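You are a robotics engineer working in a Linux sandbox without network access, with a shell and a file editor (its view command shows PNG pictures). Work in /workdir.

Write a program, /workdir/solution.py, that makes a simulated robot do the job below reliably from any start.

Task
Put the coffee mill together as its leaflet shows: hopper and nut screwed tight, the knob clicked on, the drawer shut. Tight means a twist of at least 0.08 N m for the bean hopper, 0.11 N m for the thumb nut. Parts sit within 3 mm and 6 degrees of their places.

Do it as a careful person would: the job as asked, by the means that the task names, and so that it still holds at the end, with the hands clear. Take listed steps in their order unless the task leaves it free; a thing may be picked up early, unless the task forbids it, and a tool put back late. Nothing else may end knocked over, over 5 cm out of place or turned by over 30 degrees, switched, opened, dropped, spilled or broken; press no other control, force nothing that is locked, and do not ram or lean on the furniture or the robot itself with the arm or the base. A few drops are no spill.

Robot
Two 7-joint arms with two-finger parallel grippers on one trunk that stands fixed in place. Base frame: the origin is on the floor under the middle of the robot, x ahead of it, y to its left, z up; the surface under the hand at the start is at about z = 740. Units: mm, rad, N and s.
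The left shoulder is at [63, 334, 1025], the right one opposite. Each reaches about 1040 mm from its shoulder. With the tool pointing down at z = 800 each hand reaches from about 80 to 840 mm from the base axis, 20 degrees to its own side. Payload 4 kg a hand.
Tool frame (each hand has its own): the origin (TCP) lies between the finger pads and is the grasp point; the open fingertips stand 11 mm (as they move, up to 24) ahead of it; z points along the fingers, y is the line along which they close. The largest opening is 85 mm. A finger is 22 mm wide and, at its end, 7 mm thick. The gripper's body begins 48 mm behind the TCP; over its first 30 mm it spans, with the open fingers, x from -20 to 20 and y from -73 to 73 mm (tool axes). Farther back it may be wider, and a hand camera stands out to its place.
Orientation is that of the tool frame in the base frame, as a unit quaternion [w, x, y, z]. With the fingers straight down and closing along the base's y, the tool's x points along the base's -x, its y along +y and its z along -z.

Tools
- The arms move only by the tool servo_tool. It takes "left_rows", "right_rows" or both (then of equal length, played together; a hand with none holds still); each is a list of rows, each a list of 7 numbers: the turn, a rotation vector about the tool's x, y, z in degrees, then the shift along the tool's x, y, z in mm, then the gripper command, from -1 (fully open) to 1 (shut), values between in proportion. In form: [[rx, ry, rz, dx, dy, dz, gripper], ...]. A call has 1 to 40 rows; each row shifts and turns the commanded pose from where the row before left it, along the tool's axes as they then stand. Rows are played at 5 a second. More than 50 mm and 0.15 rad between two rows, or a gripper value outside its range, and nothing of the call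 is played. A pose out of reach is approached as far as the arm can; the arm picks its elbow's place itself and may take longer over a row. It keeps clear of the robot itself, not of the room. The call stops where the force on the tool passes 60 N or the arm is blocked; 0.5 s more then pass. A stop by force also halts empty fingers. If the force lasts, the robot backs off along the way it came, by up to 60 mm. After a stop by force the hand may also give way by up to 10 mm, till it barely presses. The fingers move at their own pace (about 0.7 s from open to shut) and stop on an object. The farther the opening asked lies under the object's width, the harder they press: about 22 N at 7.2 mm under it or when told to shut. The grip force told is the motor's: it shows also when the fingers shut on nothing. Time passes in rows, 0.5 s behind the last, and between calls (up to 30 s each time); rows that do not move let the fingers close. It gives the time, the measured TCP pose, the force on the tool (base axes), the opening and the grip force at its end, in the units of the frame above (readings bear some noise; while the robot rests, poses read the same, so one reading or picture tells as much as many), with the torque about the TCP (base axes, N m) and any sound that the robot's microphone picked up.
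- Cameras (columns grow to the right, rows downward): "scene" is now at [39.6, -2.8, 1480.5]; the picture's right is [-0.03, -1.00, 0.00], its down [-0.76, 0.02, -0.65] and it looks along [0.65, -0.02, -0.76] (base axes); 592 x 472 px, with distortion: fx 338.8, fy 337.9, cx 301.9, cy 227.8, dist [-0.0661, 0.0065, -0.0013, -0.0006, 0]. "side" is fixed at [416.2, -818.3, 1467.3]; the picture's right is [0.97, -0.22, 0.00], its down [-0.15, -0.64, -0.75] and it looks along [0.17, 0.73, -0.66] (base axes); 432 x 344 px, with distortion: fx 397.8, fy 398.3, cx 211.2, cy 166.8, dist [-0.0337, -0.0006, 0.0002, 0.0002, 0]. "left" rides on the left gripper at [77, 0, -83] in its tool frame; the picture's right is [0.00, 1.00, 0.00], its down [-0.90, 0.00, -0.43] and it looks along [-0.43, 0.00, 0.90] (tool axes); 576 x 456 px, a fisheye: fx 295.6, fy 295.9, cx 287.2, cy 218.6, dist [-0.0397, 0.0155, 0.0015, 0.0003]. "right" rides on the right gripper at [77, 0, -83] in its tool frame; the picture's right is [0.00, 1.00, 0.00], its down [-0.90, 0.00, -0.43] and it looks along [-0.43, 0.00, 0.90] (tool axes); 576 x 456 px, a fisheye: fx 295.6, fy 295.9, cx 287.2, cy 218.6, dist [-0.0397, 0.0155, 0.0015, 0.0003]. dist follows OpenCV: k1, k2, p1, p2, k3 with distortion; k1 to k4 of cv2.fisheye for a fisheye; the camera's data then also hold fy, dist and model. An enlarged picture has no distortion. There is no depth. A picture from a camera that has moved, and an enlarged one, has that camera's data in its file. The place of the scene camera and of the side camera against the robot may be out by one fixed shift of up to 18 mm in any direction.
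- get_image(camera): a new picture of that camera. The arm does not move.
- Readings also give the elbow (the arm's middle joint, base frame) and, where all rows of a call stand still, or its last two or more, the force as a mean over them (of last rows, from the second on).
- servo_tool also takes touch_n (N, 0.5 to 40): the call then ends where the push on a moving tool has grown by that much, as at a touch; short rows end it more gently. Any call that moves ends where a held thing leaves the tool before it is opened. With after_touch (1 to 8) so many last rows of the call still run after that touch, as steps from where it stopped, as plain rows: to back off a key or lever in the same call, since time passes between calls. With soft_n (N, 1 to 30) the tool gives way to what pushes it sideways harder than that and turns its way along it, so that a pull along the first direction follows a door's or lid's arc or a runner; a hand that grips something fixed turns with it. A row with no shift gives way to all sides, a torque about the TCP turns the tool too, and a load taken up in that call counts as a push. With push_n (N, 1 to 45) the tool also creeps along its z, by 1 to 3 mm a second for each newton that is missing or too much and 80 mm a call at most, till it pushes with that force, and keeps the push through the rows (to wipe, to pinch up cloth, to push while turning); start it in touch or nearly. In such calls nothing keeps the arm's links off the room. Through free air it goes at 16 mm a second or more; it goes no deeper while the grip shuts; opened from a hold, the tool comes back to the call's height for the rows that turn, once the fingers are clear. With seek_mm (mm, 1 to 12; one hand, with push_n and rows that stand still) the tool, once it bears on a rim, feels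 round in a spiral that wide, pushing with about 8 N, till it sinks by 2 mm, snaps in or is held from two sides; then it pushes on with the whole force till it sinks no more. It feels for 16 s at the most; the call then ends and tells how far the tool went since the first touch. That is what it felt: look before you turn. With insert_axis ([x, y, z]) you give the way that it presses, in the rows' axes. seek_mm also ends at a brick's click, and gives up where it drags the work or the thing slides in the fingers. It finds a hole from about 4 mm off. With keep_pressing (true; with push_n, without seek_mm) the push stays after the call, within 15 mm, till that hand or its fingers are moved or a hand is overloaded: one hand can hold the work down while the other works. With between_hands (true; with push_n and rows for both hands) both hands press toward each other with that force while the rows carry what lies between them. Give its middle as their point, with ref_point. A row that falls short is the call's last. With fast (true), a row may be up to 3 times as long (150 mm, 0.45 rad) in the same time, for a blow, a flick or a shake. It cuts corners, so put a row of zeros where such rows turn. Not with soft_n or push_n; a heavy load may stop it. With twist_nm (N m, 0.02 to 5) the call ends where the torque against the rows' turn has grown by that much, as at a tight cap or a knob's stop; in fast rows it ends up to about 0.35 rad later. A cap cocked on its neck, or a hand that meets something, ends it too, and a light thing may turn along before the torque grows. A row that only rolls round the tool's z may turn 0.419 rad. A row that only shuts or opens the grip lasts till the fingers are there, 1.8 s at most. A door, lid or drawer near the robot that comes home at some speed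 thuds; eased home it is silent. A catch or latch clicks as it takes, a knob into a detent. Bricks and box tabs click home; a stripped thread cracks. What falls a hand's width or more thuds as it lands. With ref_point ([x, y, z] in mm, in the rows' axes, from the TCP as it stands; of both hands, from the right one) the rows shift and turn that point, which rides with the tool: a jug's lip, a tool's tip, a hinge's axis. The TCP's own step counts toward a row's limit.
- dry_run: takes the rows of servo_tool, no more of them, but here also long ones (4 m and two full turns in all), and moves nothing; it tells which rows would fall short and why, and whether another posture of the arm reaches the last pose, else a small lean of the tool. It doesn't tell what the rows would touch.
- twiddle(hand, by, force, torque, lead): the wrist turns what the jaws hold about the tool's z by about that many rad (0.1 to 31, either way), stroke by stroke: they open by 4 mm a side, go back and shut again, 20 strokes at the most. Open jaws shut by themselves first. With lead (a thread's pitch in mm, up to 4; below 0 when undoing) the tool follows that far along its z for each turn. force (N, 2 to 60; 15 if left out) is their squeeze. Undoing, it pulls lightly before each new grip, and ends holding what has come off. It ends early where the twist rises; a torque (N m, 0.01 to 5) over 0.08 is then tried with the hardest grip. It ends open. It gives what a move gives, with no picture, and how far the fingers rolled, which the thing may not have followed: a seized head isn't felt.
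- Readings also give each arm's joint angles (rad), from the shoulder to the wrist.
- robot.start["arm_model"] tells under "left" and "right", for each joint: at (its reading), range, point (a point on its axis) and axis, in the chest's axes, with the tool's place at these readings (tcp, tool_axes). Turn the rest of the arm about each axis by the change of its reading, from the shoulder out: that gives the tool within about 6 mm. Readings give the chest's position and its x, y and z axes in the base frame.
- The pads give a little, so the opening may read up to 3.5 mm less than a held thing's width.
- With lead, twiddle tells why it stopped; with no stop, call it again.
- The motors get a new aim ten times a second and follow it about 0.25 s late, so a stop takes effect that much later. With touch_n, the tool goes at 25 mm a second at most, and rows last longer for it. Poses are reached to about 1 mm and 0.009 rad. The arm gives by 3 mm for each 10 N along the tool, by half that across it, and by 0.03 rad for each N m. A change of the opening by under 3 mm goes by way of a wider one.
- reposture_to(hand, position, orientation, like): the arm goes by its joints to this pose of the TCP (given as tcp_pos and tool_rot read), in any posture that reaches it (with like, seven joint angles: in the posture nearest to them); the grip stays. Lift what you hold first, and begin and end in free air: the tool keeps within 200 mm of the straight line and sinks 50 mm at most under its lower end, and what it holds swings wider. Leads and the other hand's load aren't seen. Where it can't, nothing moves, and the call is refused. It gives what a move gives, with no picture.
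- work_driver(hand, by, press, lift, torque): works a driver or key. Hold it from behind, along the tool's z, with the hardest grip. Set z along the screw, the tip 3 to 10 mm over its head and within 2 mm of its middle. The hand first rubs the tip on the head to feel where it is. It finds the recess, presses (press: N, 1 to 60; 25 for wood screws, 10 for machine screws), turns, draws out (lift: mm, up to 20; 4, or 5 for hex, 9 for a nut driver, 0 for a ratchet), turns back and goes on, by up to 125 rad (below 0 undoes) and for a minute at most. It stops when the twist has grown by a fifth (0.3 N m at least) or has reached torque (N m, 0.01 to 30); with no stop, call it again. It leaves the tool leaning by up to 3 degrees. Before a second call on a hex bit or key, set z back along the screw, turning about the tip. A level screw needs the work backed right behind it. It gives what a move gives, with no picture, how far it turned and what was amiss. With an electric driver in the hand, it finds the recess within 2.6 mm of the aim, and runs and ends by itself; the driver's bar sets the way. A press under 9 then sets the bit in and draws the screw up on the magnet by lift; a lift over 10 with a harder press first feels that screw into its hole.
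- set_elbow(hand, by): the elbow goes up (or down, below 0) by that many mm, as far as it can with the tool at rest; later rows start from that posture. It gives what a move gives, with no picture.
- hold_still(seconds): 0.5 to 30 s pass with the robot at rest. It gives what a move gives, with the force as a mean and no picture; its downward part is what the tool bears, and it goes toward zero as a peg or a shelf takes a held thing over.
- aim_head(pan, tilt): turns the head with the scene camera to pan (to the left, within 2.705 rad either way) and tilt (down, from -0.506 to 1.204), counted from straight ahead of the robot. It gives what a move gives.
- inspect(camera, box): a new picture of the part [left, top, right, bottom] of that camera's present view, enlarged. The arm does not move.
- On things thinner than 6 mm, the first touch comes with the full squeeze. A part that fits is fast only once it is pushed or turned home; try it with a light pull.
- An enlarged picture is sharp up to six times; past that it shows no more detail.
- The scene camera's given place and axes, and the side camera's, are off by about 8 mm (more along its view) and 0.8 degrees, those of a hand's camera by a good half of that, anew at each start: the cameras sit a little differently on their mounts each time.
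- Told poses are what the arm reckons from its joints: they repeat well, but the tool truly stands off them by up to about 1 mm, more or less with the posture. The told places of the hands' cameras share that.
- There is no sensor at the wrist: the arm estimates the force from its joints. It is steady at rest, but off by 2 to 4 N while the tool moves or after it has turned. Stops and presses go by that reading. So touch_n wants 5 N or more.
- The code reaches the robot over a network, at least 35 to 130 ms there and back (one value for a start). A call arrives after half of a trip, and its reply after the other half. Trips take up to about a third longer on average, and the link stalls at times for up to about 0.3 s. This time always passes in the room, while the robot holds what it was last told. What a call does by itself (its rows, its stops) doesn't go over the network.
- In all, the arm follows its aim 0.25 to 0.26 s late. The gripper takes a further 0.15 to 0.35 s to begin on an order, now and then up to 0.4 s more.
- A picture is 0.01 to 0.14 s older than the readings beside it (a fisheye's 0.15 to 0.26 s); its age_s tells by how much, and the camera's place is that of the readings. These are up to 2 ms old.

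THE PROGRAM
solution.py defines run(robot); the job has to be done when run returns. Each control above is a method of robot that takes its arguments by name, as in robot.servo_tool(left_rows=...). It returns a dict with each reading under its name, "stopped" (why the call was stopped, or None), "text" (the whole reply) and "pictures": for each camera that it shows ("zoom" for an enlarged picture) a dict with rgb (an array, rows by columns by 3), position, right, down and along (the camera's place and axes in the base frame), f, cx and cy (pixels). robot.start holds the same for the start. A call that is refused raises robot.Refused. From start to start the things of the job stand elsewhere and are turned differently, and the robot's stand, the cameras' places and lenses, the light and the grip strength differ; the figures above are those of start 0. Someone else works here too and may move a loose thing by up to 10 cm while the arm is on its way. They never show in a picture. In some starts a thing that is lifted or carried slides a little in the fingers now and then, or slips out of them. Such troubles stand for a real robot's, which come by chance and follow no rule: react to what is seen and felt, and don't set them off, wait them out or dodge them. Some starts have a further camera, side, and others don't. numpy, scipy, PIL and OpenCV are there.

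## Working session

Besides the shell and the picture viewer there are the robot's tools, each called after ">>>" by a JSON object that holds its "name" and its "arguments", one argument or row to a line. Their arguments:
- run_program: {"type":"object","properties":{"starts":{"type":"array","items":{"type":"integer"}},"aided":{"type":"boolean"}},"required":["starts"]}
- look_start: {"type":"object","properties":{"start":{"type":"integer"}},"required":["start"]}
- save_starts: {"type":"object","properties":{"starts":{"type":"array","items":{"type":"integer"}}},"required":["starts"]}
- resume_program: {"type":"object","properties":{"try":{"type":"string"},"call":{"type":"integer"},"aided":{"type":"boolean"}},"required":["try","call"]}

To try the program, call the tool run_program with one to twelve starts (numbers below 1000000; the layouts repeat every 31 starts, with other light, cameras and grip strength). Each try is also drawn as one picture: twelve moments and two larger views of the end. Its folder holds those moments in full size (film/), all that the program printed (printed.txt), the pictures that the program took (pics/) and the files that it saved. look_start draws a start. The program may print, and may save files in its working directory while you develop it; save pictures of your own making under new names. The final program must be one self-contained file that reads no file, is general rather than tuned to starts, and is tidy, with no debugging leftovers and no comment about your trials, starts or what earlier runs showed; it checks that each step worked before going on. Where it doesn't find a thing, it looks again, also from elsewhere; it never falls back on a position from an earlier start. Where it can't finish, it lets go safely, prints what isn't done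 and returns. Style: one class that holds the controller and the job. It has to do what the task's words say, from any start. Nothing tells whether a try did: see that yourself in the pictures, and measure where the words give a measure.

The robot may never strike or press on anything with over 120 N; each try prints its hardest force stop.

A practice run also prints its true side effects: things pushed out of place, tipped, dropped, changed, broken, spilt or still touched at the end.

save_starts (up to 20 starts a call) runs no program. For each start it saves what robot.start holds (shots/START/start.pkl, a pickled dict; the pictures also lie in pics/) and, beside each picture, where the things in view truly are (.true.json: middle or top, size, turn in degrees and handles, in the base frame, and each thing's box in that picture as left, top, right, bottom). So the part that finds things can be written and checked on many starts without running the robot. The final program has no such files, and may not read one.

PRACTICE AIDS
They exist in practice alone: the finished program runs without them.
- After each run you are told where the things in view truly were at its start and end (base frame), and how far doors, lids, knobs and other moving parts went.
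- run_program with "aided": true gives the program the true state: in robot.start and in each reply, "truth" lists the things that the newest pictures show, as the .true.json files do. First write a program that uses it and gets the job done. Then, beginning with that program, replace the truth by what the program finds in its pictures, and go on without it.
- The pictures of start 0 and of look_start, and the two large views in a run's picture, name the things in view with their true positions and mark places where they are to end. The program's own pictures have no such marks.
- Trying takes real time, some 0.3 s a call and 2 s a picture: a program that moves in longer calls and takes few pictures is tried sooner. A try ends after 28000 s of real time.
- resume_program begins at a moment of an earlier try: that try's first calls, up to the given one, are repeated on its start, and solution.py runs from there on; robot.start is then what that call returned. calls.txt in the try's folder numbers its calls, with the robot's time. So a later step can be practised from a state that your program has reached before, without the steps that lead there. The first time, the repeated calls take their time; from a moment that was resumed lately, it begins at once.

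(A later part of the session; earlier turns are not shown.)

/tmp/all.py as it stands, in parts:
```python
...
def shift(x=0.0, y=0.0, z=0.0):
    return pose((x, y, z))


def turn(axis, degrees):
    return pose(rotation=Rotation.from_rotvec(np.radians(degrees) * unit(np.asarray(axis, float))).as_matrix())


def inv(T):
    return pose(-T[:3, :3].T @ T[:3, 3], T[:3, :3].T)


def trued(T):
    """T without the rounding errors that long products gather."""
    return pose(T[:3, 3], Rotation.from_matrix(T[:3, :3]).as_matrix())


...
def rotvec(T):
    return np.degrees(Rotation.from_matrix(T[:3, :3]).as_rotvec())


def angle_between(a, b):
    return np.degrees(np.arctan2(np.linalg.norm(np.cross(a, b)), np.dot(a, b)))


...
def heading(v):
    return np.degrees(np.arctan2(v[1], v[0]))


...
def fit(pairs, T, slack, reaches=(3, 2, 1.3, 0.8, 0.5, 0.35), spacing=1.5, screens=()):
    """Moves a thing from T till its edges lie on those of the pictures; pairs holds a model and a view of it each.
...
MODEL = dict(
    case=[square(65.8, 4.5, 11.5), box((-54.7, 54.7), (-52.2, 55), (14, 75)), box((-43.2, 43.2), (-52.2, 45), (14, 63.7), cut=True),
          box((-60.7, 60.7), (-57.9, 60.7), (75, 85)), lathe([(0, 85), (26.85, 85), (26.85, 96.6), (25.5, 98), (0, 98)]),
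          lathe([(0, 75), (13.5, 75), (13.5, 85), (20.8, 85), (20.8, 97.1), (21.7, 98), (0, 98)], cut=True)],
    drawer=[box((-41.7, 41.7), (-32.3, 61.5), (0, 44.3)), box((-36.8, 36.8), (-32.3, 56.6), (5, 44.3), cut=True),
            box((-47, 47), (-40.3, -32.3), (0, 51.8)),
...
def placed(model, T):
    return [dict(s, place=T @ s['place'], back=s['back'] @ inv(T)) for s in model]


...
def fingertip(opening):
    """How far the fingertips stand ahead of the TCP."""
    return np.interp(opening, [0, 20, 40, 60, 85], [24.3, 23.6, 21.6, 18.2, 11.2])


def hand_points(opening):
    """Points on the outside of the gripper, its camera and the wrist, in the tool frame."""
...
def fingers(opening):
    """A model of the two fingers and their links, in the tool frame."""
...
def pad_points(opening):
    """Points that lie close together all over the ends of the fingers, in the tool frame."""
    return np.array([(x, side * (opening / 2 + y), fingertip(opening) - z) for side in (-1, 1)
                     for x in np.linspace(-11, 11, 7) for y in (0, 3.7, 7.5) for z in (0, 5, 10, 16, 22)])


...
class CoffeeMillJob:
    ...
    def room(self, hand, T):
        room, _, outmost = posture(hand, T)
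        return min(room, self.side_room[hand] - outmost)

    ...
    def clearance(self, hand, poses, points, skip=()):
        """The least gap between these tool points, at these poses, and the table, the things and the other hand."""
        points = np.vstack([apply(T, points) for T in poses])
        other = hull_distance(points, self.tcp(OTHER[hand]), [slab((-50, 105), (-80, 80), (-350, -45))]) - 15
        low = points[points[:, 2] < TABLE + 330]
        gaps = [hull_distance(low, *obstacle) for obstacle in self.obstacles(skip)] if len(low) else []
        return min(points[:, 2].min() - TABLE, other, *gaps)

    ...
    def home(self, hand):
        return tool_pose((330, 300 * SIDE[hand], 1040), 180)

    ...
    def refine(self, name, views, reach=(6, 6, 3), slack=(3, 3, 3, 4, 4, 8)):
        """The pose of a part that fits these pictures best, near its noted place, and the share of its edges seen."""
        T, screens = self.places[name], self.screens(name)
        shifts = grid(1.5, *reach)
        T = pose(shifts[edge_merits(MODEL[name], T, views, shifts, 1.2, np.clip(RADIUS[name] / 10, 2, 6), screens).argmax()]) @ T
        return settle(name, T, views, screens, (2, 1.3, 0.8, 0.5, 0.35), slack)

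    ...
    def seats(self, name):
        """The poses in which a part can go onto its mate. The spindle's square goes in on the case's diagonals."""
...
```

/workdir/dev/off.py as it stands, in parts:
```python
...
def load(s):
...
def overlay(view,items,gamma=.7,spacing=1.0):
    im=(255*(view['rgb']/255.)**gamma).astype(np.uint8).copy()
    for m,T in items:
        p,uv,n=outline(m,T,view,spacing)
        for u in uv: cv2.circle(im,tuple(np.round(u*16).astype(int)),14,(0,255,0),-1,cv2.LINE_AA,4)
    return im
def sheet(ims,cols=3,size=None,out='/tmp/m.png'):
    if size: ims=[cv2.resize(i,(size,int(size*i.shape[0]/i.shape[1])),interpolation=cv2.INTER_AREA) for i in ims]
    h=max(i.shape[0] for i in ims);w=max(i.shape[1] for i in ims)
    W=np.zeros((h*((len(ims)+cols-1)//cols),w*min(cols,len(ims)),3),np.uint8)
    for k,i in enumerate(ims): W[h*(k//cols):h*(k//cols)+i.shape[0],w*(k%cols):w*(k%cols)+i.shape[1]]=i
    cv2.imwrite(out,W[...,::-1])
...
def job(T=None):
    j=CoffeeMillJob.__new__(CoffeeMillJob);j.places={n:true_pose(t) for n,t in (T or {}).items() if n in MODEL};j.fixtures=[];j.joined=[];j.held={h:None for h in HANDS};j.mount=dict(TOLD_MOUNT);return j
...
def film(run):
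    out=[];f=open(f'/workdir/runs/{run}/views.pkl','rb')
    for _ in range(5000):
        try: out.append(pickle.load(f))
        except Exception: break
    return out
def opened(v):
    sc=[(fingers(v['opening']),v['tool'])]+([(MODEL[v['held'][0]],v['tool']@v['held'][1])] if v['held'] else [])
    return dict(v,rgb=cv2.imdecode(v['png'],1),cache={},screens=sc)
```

```bash
cd /workdir && export OMP_NUM_THREADS=1 OPENBLAS_NUM_THREADS=1; python3 - <<'EOF'
exec(open('/workdir/dev/off.py').read())
F=film('019_start5')
k=[i for i,v in enumerate(F) if v['held'] and v['held'][0]=='drawer'];print([(i,F[i]['call']) for i in k])
i=k[4];V=[opened(F[j]) for j in (i,i+1)];T0=V[0]['places']['case'];print(heading(T0[:3,0]))
j=job();ims=[]
for a in (0,9,180):
    j.places={'case':T0@turn(Z,a)};T,s=j.refine('case',V,(9,9,0),(4,4,.6,.1,.1,4));print(a,heading(T[:3,0]),s)
    if a!=0: ims+=[overlay(v,[(MODEL['case'],T)],spacing=3) for v in V]
F=film('019_start0')
k=[i for i,v in enumerate(F) if 'setter' in v['joined'] and 'crank' in v['places'] and v['places']['crank'][2,3]>850 and 'crank' not in v['joined']];print(k)
V=[opened(F[i]) for i in k[:2]];j.places={n:trued(T) for n,T in V[0]['places'].items()};print(np.linalg.det(V[0]['places']['case'][:3,:3]))
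seat=j.places['crank']
for h in (0,20):
    j.places['crank']=shift(z=h)@seat;T,s=j.refine('crank',V,(3,3,h+3),(2,2,2,1,1,6));print(h,(T-seat)[:3,3],s)
ims+=[overlay(v,[(MODEL['crank'],seat)],spacing=2) for v in V]
sheet(ims,3,500)
EOF
```

```text
[(47, 144), (48, 147), (49, 150), (66, 221), (67, 223), (68, 225), (73, 253), (74, 255), (75, 257)]
95.27501812753393
0 95.05846847284451 0.36441288295927493
9 104.02878316770989 0.38420556923124466
180 -84.90585006536094 0.6005215253226875
[166, 167]
0.900757645011604
0 [1.05 0.3  0.35] 0.388167797335636
20 [0.96 0.33 0.42] 0.3933680133627006
```

View /tmp/m.png

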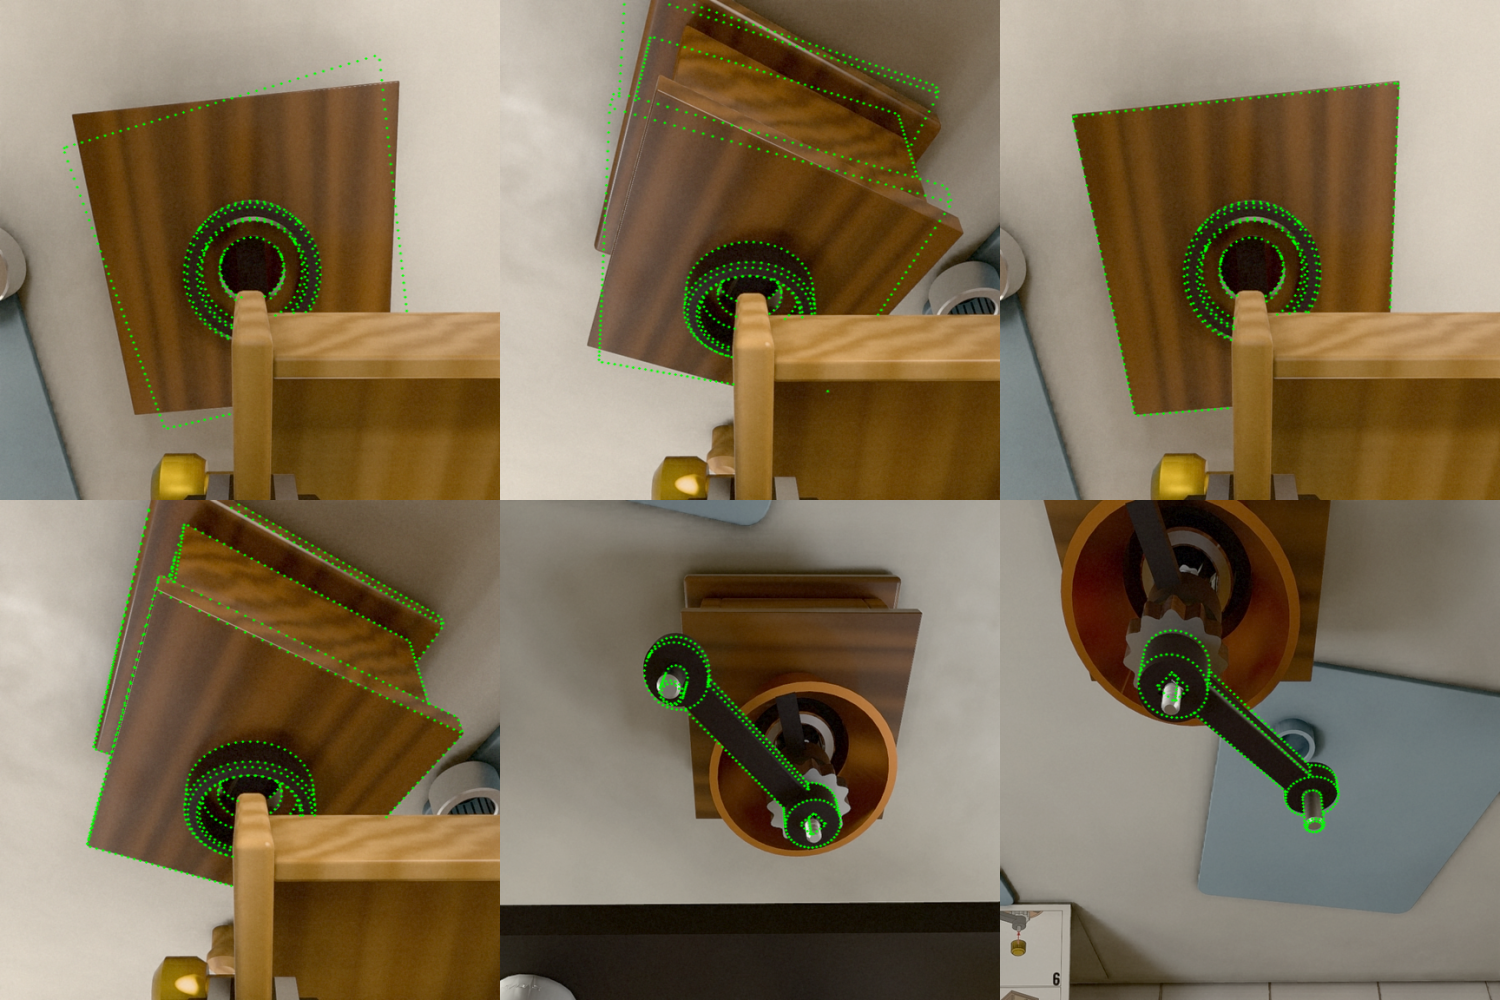

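```bash
cd /workdir && export OMP_NUM_THREADS=1 OPENBLAS_NUM_THREADS=1; sed -n 12,125p runs/019_start0/out.txt | cut -c1-170; python3 - <<'EOF'
exec(open('/workdir/dev/off.py').read())
S=pickle.load(open('/workdir/runs/019_start0/state_3.pkl','rb'))
F=film('019_start0')
for name in ('ring','hopper'):
  ks=[i for i,v in enumerate(F) if v['held'] and v['held'][0]==name]
  print(name,[(i,F[i]['call']) for i in ks])
  seen=set()
  for i in ks:
    v=F[i];j=job();j.fixtures=S['fixtures'];j.side_room=S['side_room'];j.places=v['places'];j.joined=v['joined'];j.tcp=lambda h:j.home(h)
    h=v['hand'];grip=v['held'][1];r=[]
    for g,_ in j.seats(name)[::4]:
        T=g@grip;w=v['opening'];o=min(w+12,85);pts=np.vstack([hand_points(o),pad_points(o)[::5],pad_points(w)[::5]])
        r.append((round(j.room(h,T)),round(j.clearance(h,[T],pts,[name]),1)))
    print(i,h,round(angle_between(inv(grip)[:3,2],-Z)),r)
EOF
```

```text
survey bush 0.45 [468.5 -69.7 751.7] <469 -69 752 y-161 t0>
== DONE 1 find the parts call 69 clock 68.8 real 868
locate case right case 1.63 [671.5 -72.  789. ] 176 0 <672 -70 789 y176 t0>
plan case right direct 88
  last look 0.63 tool 0 lean 0 53.8
  shut 52.7 53.8 21.6 [-0.5 -0.9 -0.2] [0.6 2.5 0.8]
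  grip case 0.46 [ 0.2  0.  -0.2] [ 0.  -0.  -0.2] opening 52.7
  grip case 0.51 [-0.1 -0.1 -0.3] [ 0.2  0.4 -0.1] opening 52.7
  lowered [ 0.2 -0.3  0.3] [ 1.  -1.2 -7.8]
locate case left case 1.41 [400.   60.8 788.7] -90 0 <400 61 789 y-90 t0>
== DONE 2 fit the case call 101 clock 165.2 real 974
locate drawer left drawer 1.46 [491.7 246.8 770.2] -37 5 <491 247 772 y-37 t5>
plan drawer left direct 181
  last look 0.67 tool 3 lean 7 8.0
  shut 7.9 8.0 22.2 [ 0.8 -1.1 -0.7] [-0.8 -2.1  7.3]
  grip drawer 0.51 [ 0.  -0.  -0.1] [0.2 0.  0.2] opening 7.9
mill left 0.53 [400.6  60.1 739.7] -90.5 <400 61 789 y-90 t0>
  grip drawer 0.38 [-0.  -0.  -0.1] [ 0.   0.2 -0. ] opening 7.9
  drawer in 0.9501242041466655 [ 1.2 -0.6  0.4]
mill left 0.57 [400.5  59.9 739.5] -90.4 <400 61 789 y-90 t0>
  drawer out 30.3 0.52 <350 60 780 y-91 t0>
mill left 0.56 [400.7  60.3 739.3] -90.2 <400 61 789 y-90 t0>
  drawer out -0.5 0.51 <380 61 780 y-90 t0>
== DONE 3 fit the drawer call 151 clock 280.5 real 1085
locate ring right ring 1.47 [818.3 -32.1 752.1] 0 0 <818 -31 752 y158 t0>
plan ring right direct 292
  last look 0.83 tool 30 lean 30 39.8
  shut 39.2 39.8 21.9 [ 0.7 -0.4  0.5] [ 0.9  1.2 -0.9]
    STOP 165 servo_tool stopped in row 3 (right hand): the held thing left the tool; the commanded pose is now the measured one
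!! fit the ring the ring slipped out of the fingers 313
    STOP 166 servo_tool stopped in row 1 (right hand): the held thing left the tool; the commanded pose is now the measured one
  lead ring True False 0.44 [813.4 -30.9 752.3] <814 -29 752 y158 t0>
locate ring right ring 1.38 [813.9 -30.4 751.8] 0 1 <814 -29 752 y158 t0>
plan ring right direct 345
  last look 0.79 tool 16 lean 15 39.8
  shut 40.0 39.8 21.8 [ 0.5  0.3 -0.5] [-0.5 -0.5  0.1]
  grip ring 0.86 [ 1.   0.1 -0.7] [-0.2 -0.9 -0.1] opening 40.0
mill right 0.58 [400.7  59.2 739.7] -90.1 <400 61 789 y-90 t0>
!! fit the ring the ring cannot be put in place as it is held 381
  lowered [-0.   0.8  0.8] [ 0.7 -0.4  1.9]
locate ring left ring 1.61 [449.1 241.6 752.1] 0 0 <449 242 752 y-108 t0>
plan ring left direct 422
  last look 0.83 tool 0 lean 0 39.8
  shut 39.6 39.8 21.9 [ 0.4  0.1 -0.3] [ 1.  -1.5  0.1]
  grip ring 0.81 [ 0.1  0.  -0.7] [ 0.  -0.1 -0. ] opening 39.6
mill left 0.52 [400.1  60.1 739.4] -90.2 <400 61 789 y-90 t0>
  grip ring 0.85 [ 0.1 -0.  -0.1] [0.1 0.2 0. ] opening 39.6
  lowered [-0.   0.   1.3] [-0.4 -0.7 -0.7]
  measure ring left 0.71 [-0.1 -0.6 85.5] -30.2 0.1 <400 60 837 y-138 t0>
== DONE 4 fit the ring call 238 clock 478.0 real 1298
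locate spindle left spindle 1.38 [557.1 119.2 807.8] 81 0 <557 119 808 y-100 t0>
plan spindle left direct 490
  last look 0.62 tool 0 lean 0 7.0
  shut 7.2 7.0 21.9 [-1.  -0.   0.4] [0.6 1.4 0.4]
  grip spindle 0.53 [-0.2 -0.  -0.1] [ 0.   0.2 -0.6] opening 7.2
    STOP 254 servo_tool stopped in row 9 (left hand): the held thing left the tool; the commanded pose is now the measured one
    TEXT 254 heard: thud
!! fit the spindle the spindle slipped out of the fingers 510
  lead spindle True False 0.48 [521.7 106.4 805.6] <520 107 808 y-97 t0>
locate spindle left spindle 1.46 [520.2 106.8 807.8] 84 0 <520 107 808 y-97 t0>
plan spindle left direct 545
  last look 0.6 tool 0 lean 0 7.0
  shut 6.8 7.0 21.7 [-0.6  0.2  0. ] [1.3 0.3 1.3]
  grip spindle 0.51 [-0.1 -0.  -0.1] [ 0.2  0.2 -0.3] opening 6.8
mill left 0.66 [400.8  60.2 739.3] -90.4 <400 61 789 y-90 t0>
  measure ring left 0.76 [ 0.1 -1.4 85.9] -30.4 0.3 <400 60 837 y-138 t0>
  grip spindle 0.4 [ 0.4 -0.   0.5] [-0.1 -0.  -0.7] opening 6.8
  lowered [-0.1  0.2 32.3] [-1.9  0.8 -1.5]
  lowered [-0.3 -0.  32.3] [0.8 0.3 0.1]
mill left 0.59 [400.4  59.9 739.1] -90.2 <400 61 789 y-90 t0>
  measure ring left 0.71 [-0.4 -1.2 85.6] -30.2 0.2 <400 60 837 y-138 t0>
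  grip spindle 0.45 [ 0.4 -0.   0.1] [ 0.1  0.6 -0.3] opening 6.8
  lowered [ 0.6  0.5 32.4] [-0.3  1.4  1. ]
  lowered [ 0.7  0.3 32.4] [ 0.1  0.8 -0.3]
mill left 0.55 [400.2  60.  739.2] -90.2 <400 61 789 y-90 t0>
  measure ring left 0.71 [-0.4 -0.8 85.6] -30.2 0.2 <400 60 837 y-138 t0>
  grip spindle 0.43 [-3.1  0.1  9.5] [ 0.1  6.  -0. ] opening 6.8
  grip spindle 0.44 [ 0.1 -0.  -0. ] [-0.  0.  0.] opening 6.8
  lowered [-0.3  0.4 -2.4] [ 1.5  1.2 -0.5]
  measure spindle left 0.72 [ 0.4 -0.4 79.8] 44.5 0.1 <400 60 879 y-136 t0>
== DONE 5 fit the spindle call 337 clock 665.6 real 1505
locate hopper left hopper 1.12 [796.7 289.8 777.6] 59 9 <796 290 778 y60 t9>
plan hopper left direct 685
  last look 0.71 tool 9 lean 15 30.0
  shut 28.8 30.0 22.3 [ 0.7 -0.2 -0.5] [0.7 0.9 0.1]
  grip hopper 0.59 [ 0.1 -0.  -0.2] [0.2 0.2 0. ] opening 28.8
mill left 0.51 [400.3  60.7 739.5] -90.4 <400 61 789 y-90 t0>
!! fit the hopper the hopper cannot be put in place as it is held 718
  lowered [ 1.5 -1.2  2.7] [-1.3 -0.2 -1.8]
  lowered [ 1.7 -1.2  2.6] [ 0.7  1.6 -3.6]
locate hopper right hopper 1.52 [ 362.9 -153.5  773.6] 0 0 <363 -153 773 y0 t0>
plan hopper right direct 754
  last look 0.67 tool 0 lean 0 30.0
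  shut 28.8 30.0 21.7 [ 1.4 -0.4 -0.2] [ 2.7 -1.1 -0.1]
  grip hopper 0.6 [ 0.5  0.1 -0.1] [-0.1  0.6 -0.4] opening 28.8
mill right 0.58 [400.5  59.4 739.5] -90.2 <400 61 789 y-90 t0>
  grip hopper 0.52 [-0.2 -0.   0.1] [-0.  -0.1  0. ] opening 28.8
  lowered [0.3 0.5 0.6] [ 0.7  0.6 -2.7]
  measure hopper right 0.51 [ 0.1 -0.8 91.4] 14.5 0.4 <400 61 865 y14 t0>
mill left 0.61 [399.9  60.5 739.6] -90.4 <400 61 789 y-90 t0>
  measure hopper left 0.61 [ 0.2  0.3 91.2] 14.6 0.1 <400 61 865 y14 t0>
  twiddle hopper 9.268 the twist at the wrist rose to the torque asked for [ 0.1  0.5 -5.6] <400 61 859 y-163 t0> <400 61 789 y-90 t0>
  twiddle hopper 0.017 the twist at the wrist rose to the torque asked for [-0.1  0.8 -5.5] <400 61 859 y-166 t0> <400 61 789 y-91 t0>
mill left 0.59 [400.3  60.5 739.4] -90.6 <400 61 789 y-91 t0>
  measure hopper left 0.65 [-0.5 -0.5 85.7] 13.9 0.3 <400 61 859 y-166 t0>
== DONE 6 fit the hopper call 425 clock 930.7 real 1757
locate bush right bush 1.43 [468.3 -70.  752.2] 0 0 <469 -69 752 y-161 t0>
plan bush right direct 951
  last look 0.94 tool 0 lean 0 25.9
  shut 25.6 25.9 22.0 [0.3 0.3 0.1] [2.1 0.3 0.6]
  grip bush 0.86 [ 0.7  0.1 -0.3] [-0.3  0.3 -0. ] opening 25.6
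mill right 0.55 [400.7  60.2 739.3] -90.5 <400 61 789 y-91 t0>
  measure spindle right 0.78 [ 1.5 -0.8 79.9] 42.8 0.2 <400 60 879 y-137 t0>
  grip bush 0.86 [-0.8  0.   3.3] [ 0.1 -3.1  0. ] opening 25.2
ring [(61, 192), (62, 194), (63, 196), (68, 222), (69, 224), (70, 226), (71, 229)]
61 right 15 [(34, np.float64(-0.1)), (98, np.float64(-0.1)), (34, np.float64(-0.1)), (54, np.float64(-0.1)), (34, np.float64(-0.1)), (-60, np.float64(-0.1))]
62 right 16 [(34, np.float64(-1.1)), (95, np.float64(-1.1)), (30, np.float64(-1.1)), (50, np.float64(-1.1)), (32, np.float64(-1.1)), (-60, np.float64(-1.1))]
63 right 16 [(34, np.float64(-1.1)), (95, np.float64(-1.1)), (30, np.float64(-1.1)), (50, np.float64(-1.1)), (32, np.float64(-1.1)), (-60, np.float64(-1.1))]
68 left 0 [(78, np.float64(1.1)), (76, np.float64(1.1)), (75, np.float64(1.1)), (72, np.float64(1.1)), (-48, np.float64(1.1)), (46, np.float64(1.1))]
69 left 0 [(77, np.float64(0.4)), (75, np.float64(0.4)), (75, np.float64(0.4)), (72, np.float64(0.4)), (-47, np.float64(0.4)), (46, np.float64(0.4))]
70 left 0 [(77, np.float64(0.4)), (75, np.float64(0.4)), (75, np.float64(0.4)), (72, np.float64(0.4)), (-47, np.float64(0.4)), (46, np.float64(0.4))]
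71 left 0 [(77, np.float64(0.4)), (75, np.float64(0.4)), (75, np.float64(0.4)), (72, np.float64(0.4)), (-47, np.float64(0.4)), (46, np.float64(0.4))]
hopper [(110, 353), (111, 355), (112, 357), (117, 383), (118, 385), (119, 387), (120, 390)]
110 left 15 [(66, np.float64(-0.1)), (30, np.float64(0.3)), (86, np.float64(0.3)), (76, np.float64(-0.2)), (-13, np.float64(-0.6)), (-19, np.float64(-0.5))]
111 left 15 [(66, np.float64(-0.3)), (31, np.float64(0.2)), (87, np.float64(0.1)), (76, np.float64(-0.3)), (-12, np.float64(-0.8)), (-19, np.float64(-0.7))]
112 left 15 [(66, np.float64(-0.3)), (31, np.float64(0.2)), (87, np.float64(0.1)), (76, np.float64(-0.3)), (-12, np.float64(-0.8)), (-19, np.float64(-0.7))]
117 right 0 [(80, np.float64(8.3)), (122, np.float64(8.3)), (121, np.float64(8.7)), (122, np.float64(9.1)), (38, np.float64(9.2)), (-39, np.float64(8.7))]
118 right 0 [(81, np.float64(8.5)), (124, np.float64(8.5)), (125, np.float64(8.9)), (124, np.float64(9.4)), (40, np.float64(9.4)), (-40, np.float64(8.9))]
119 right 0 [(81, np.float64(8.5)), (124, np.float64(8.5)), (125, np.float64(8.9)), (124, np.float64(9.4)), (40, np.float64(9.4)), (-40, np.float64(8.9))]
120 right 0 [(82, np.float64(8.5)), (123, np.float64(8.5)), (124, np.float64(8.9)), (124, np.float64(9.4)), (39, np.float64(9.4)), (-39, np.float64(8.9))]
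```

```bash
cd /workdir && export OMP_NUM_THREADS=1 OPENBLAS_NUM_THREADS=1; sed -n 283,335p runs/019_start0/calls.txt | cut -c1-150; python3 - <<'EOF'
exec(open('/workdir/dev/off.py').read())
F=film('019_start0')
ks=[i for i,v in enumerate(F) if v['held'] and v['held'][0]=='spindle' and v['call']>275]
print([(i,F[i]['call']) for i in ks])
ims=[]
for i in [ks[0],ks[3],ks[4],ks[5],ks[10],ks[15],ks[16],ks[13]]:
    v=opened(F[i]);v['screens']=v['screens'][:1]
    ims.append(overlay(v,[(MODEL['spindle'],v['tool']@v['held'][1]),(MODEL['ring'],v['places']['ring'])],spacing=3))
sheet(ims,4,450)
EOF
```

```text
283 564.3 s servo_tool
284 564.5 s inspect
285 570.0 s servo_tool
286 570.2 s inspect
287 572.6 s servo_tool
288 573.1 s inspect
289 580.4 s servo_tool
290 582.0 s servo_tool
291 582.2 s inspect
292 587.1 s servo_tool
293 588.2 s servo_tool
294 588.5 s inspect
295 590.4 s servo_tool
296 592.1 s servo_tool
297 593.5 s servo_tool
298 594.6 s servo_tool
299 596.5 s servo_tool
300 596.7 s inspect
301 603.0 s servo_tool
302 603.3 s inspect
303 606.3 s servo_tool
304 606.5 s inspect
305 611.2 s servo_tool
306 611.4 s inspect
307 614.1 s servo_tool
308 615.2 s servo_tool
309 615.5 s inspect
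310 617.3 s servo_tool
311 618.8 s servo_tool
312 620.2 s servo_tool
313 621.3 s servo_tool
314 623.0 s servo_tool
315 623.3 s inspect
316 629.5 s servo_tool
317 629.7 s inspect
318 632.5 s servo_tool
319 632.7 s inspect
320 637.3 s servo_tool
321 641.5 s set_elbow
322 641.8 s inspect
323 644.8 s servo_tool
324 646.0 s servo_tool
325 646.2 s inspect
326 647.8 s servo_tool
327 648.9 s servo_tool
328 649.1 s inspect
329 650.9 s servo_tool
330 655.0 s servo_tool
331 656.3 s servo_tool
332 657.7 s servo_tool
333 659.7 s servo_tool
334 660.0 s inspect
335 663.8 s servo_tool
[(87, 282), (88, 284), (89, 286), (90, 288), (91, 291), (92, 294), (93, 300), (94, 302), (95, 304), (96, 306), (97, 309), (98, 315), (99, 317), (100, 319), (101, 322), (102, 325), (103, 328)]
```

View /tmp/m.png

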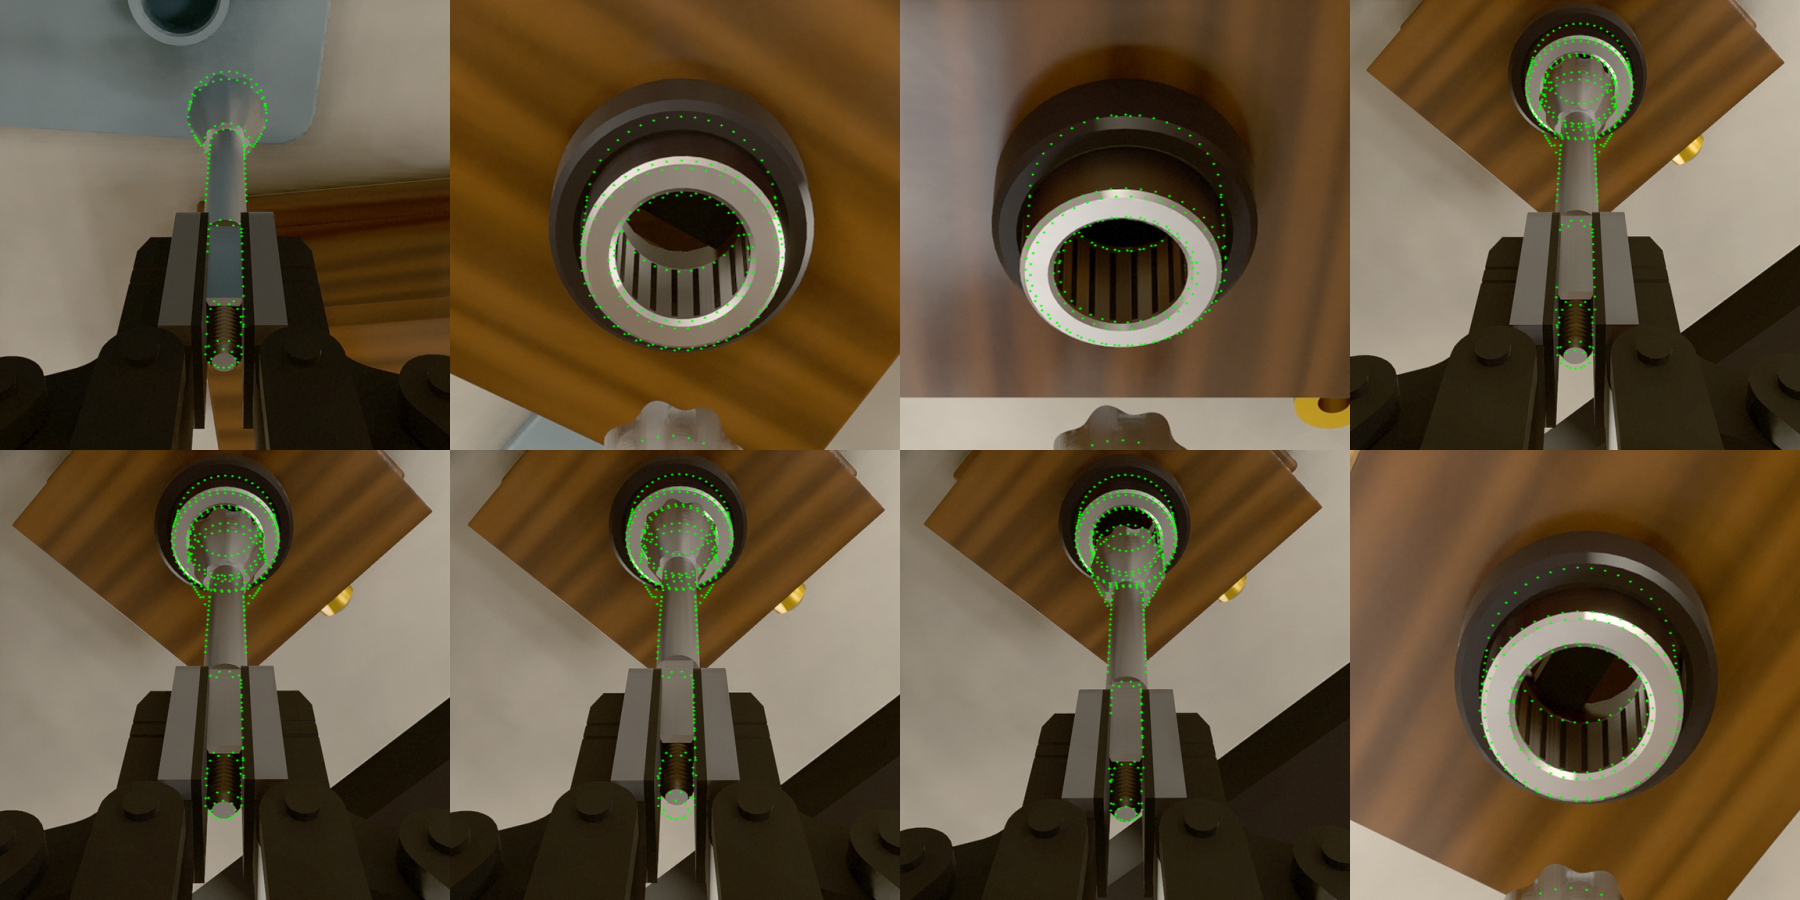

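```bash
cd /workdir && export OMP_NUM_THREADS=1 OPENBLAS_NUM_THREADS=1; python3 - <<'EOF'
exec(open('/workdir/dev/off.py').read())
ims=[]
for run,ids in (('019_start0',(87,92,97,102)),('019_start3',None),('019_start7',None)):
  F=film(run)
  if not ids:
    ks=[i for i,v in enumerate(F) if v['held'] and v['held'][0]=='spindle'];ids=(ks[0],ks[-1])
  g0=F[ids[0]]['held'][1]
  for i in ids:
    v=opened(F[i]);view=dict(v,eye=v['mount'],screens=[(fingers(v['opening']),np.eye(4))])
    pinch=shift(z=fingertip(v['opening'])-6);model=placed(MODEL['spindle'],inv(pinch)@g0)
    row=[]
    for dz in (-1.5,0,1.5,3,4.5,6,9):
        T,s=fit([(model,view)],shift(z=dz)@pinch,(1,.5,.3,1.5,3,2),(3,2,1.5,1,.7,.5,.35,.25),3)
        row.append(f"{(T-pinch)[0,3]:.1f},{(T-pinch)[2,3]:.1f},{rotvec(T)[1]:.1f}:{s:.2f}")
    print(run[-6:],i,' | '.join(row))
    if i in (87,92) or run[-1]=='3' and i==ids[1]: ims.append(cv2.resize(overlay(view,[(model,pinch)],spacing=2)[:, 170:410],None,fx=2,fy=2,interpolation=cv2.INTER_CUBIC))
sheet(ims,3)
EOF
```

```text
start0 87 0.6,-1.5,0.0:0.52 | -0.2,-0.0,0.2:0.51 | 0.1,1.5,-0.6:0.44 | -0.2,3.0,-1.0:0.47 | 0.1,4.5,-1.6:0.45 | -0.3,6.0,-1.6:0.44 | -0.3,9.0,-2.2:0.39
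start0 92 0.5,-1.5,1.3:0.39 | 0.9,0.1,0.7:0.43 | 0.3,1.5,2.6:0.44 | 0.3,3.0,2.4:0.47 | 0.2,4.5,1.3:0.42 | -0.2,6.0,2.5:0.42 | 0.4,9.0,1.6:0.42
start0 97 0.3,-1.5,0.5:0.30 | 1.2,0.1,1.4:0.42 | 0.4,1.5,2.5:0.48 | 0.3,3.0,2.5:0.46 | -0.0,4.5,2.5:0.40 | 0.6,6.0,2.5:0.47 | 0.3,9.0,1.7:0.43
start0 102 0.4,-1.5,1.2:0.35 | 0.4,0.0,1.2:0.36 | 0.1,1.5,1.1:0.36 | 0.8,3.0,0.4:0.42 | 0.3,4.5,1.5:0.43 | 0.2,6.0,2.0:0.38 | 0.1,9.0,1.2:0.46
start3 64 0.1,-1.5,-0.2:0.43 | 0.3,0.0,-0.6:0.46 | -0.6,1.5,0.3:0.54 | -0.2,3.0,-0.8:0.55 | -0.3,4.5,-1.2:0.53 | -0.3,6.0,-1.9:0.51 | -0.1,9.0,-2.4:0.39
start3 69 0.6,-1.5,-0.7:0.39 | 0.2,0.0,-0.8:0.39 | -0.2,1.5,-0.7:0.45 | -0.1,3.0,-1.2:0.45 | -0.2,4.5,-1.3:0.45 | -0.2,6.0,-1.9:0.43 | -0.2,9.0,-1.9:0.34
start7 64 0.1,-1.5,1.2:0.48 | 0.2,0.0,0.4:0.43 | -0.5,1.5,0.6:0.48 | -0.2,3.0,-0.4:0.48 | -0.1,4.5,-1.1:0.50 | -0.3,6.0,-1.3:0.49 | -0.4,9.0,-2.0:0.47
start7 69 0.6,-1.5,-0.3:0.47 | 0.1,0.0,-0.1:0.39 | -0.4,1.5,-0.1:0.43 | -0.2,3.0,-0.4:0.46 | -0.3,4.5,-0.9:0.45 | -0.2,6.0,-1.4:0.46 | -0.3,9.0,-1.9:0.43
```

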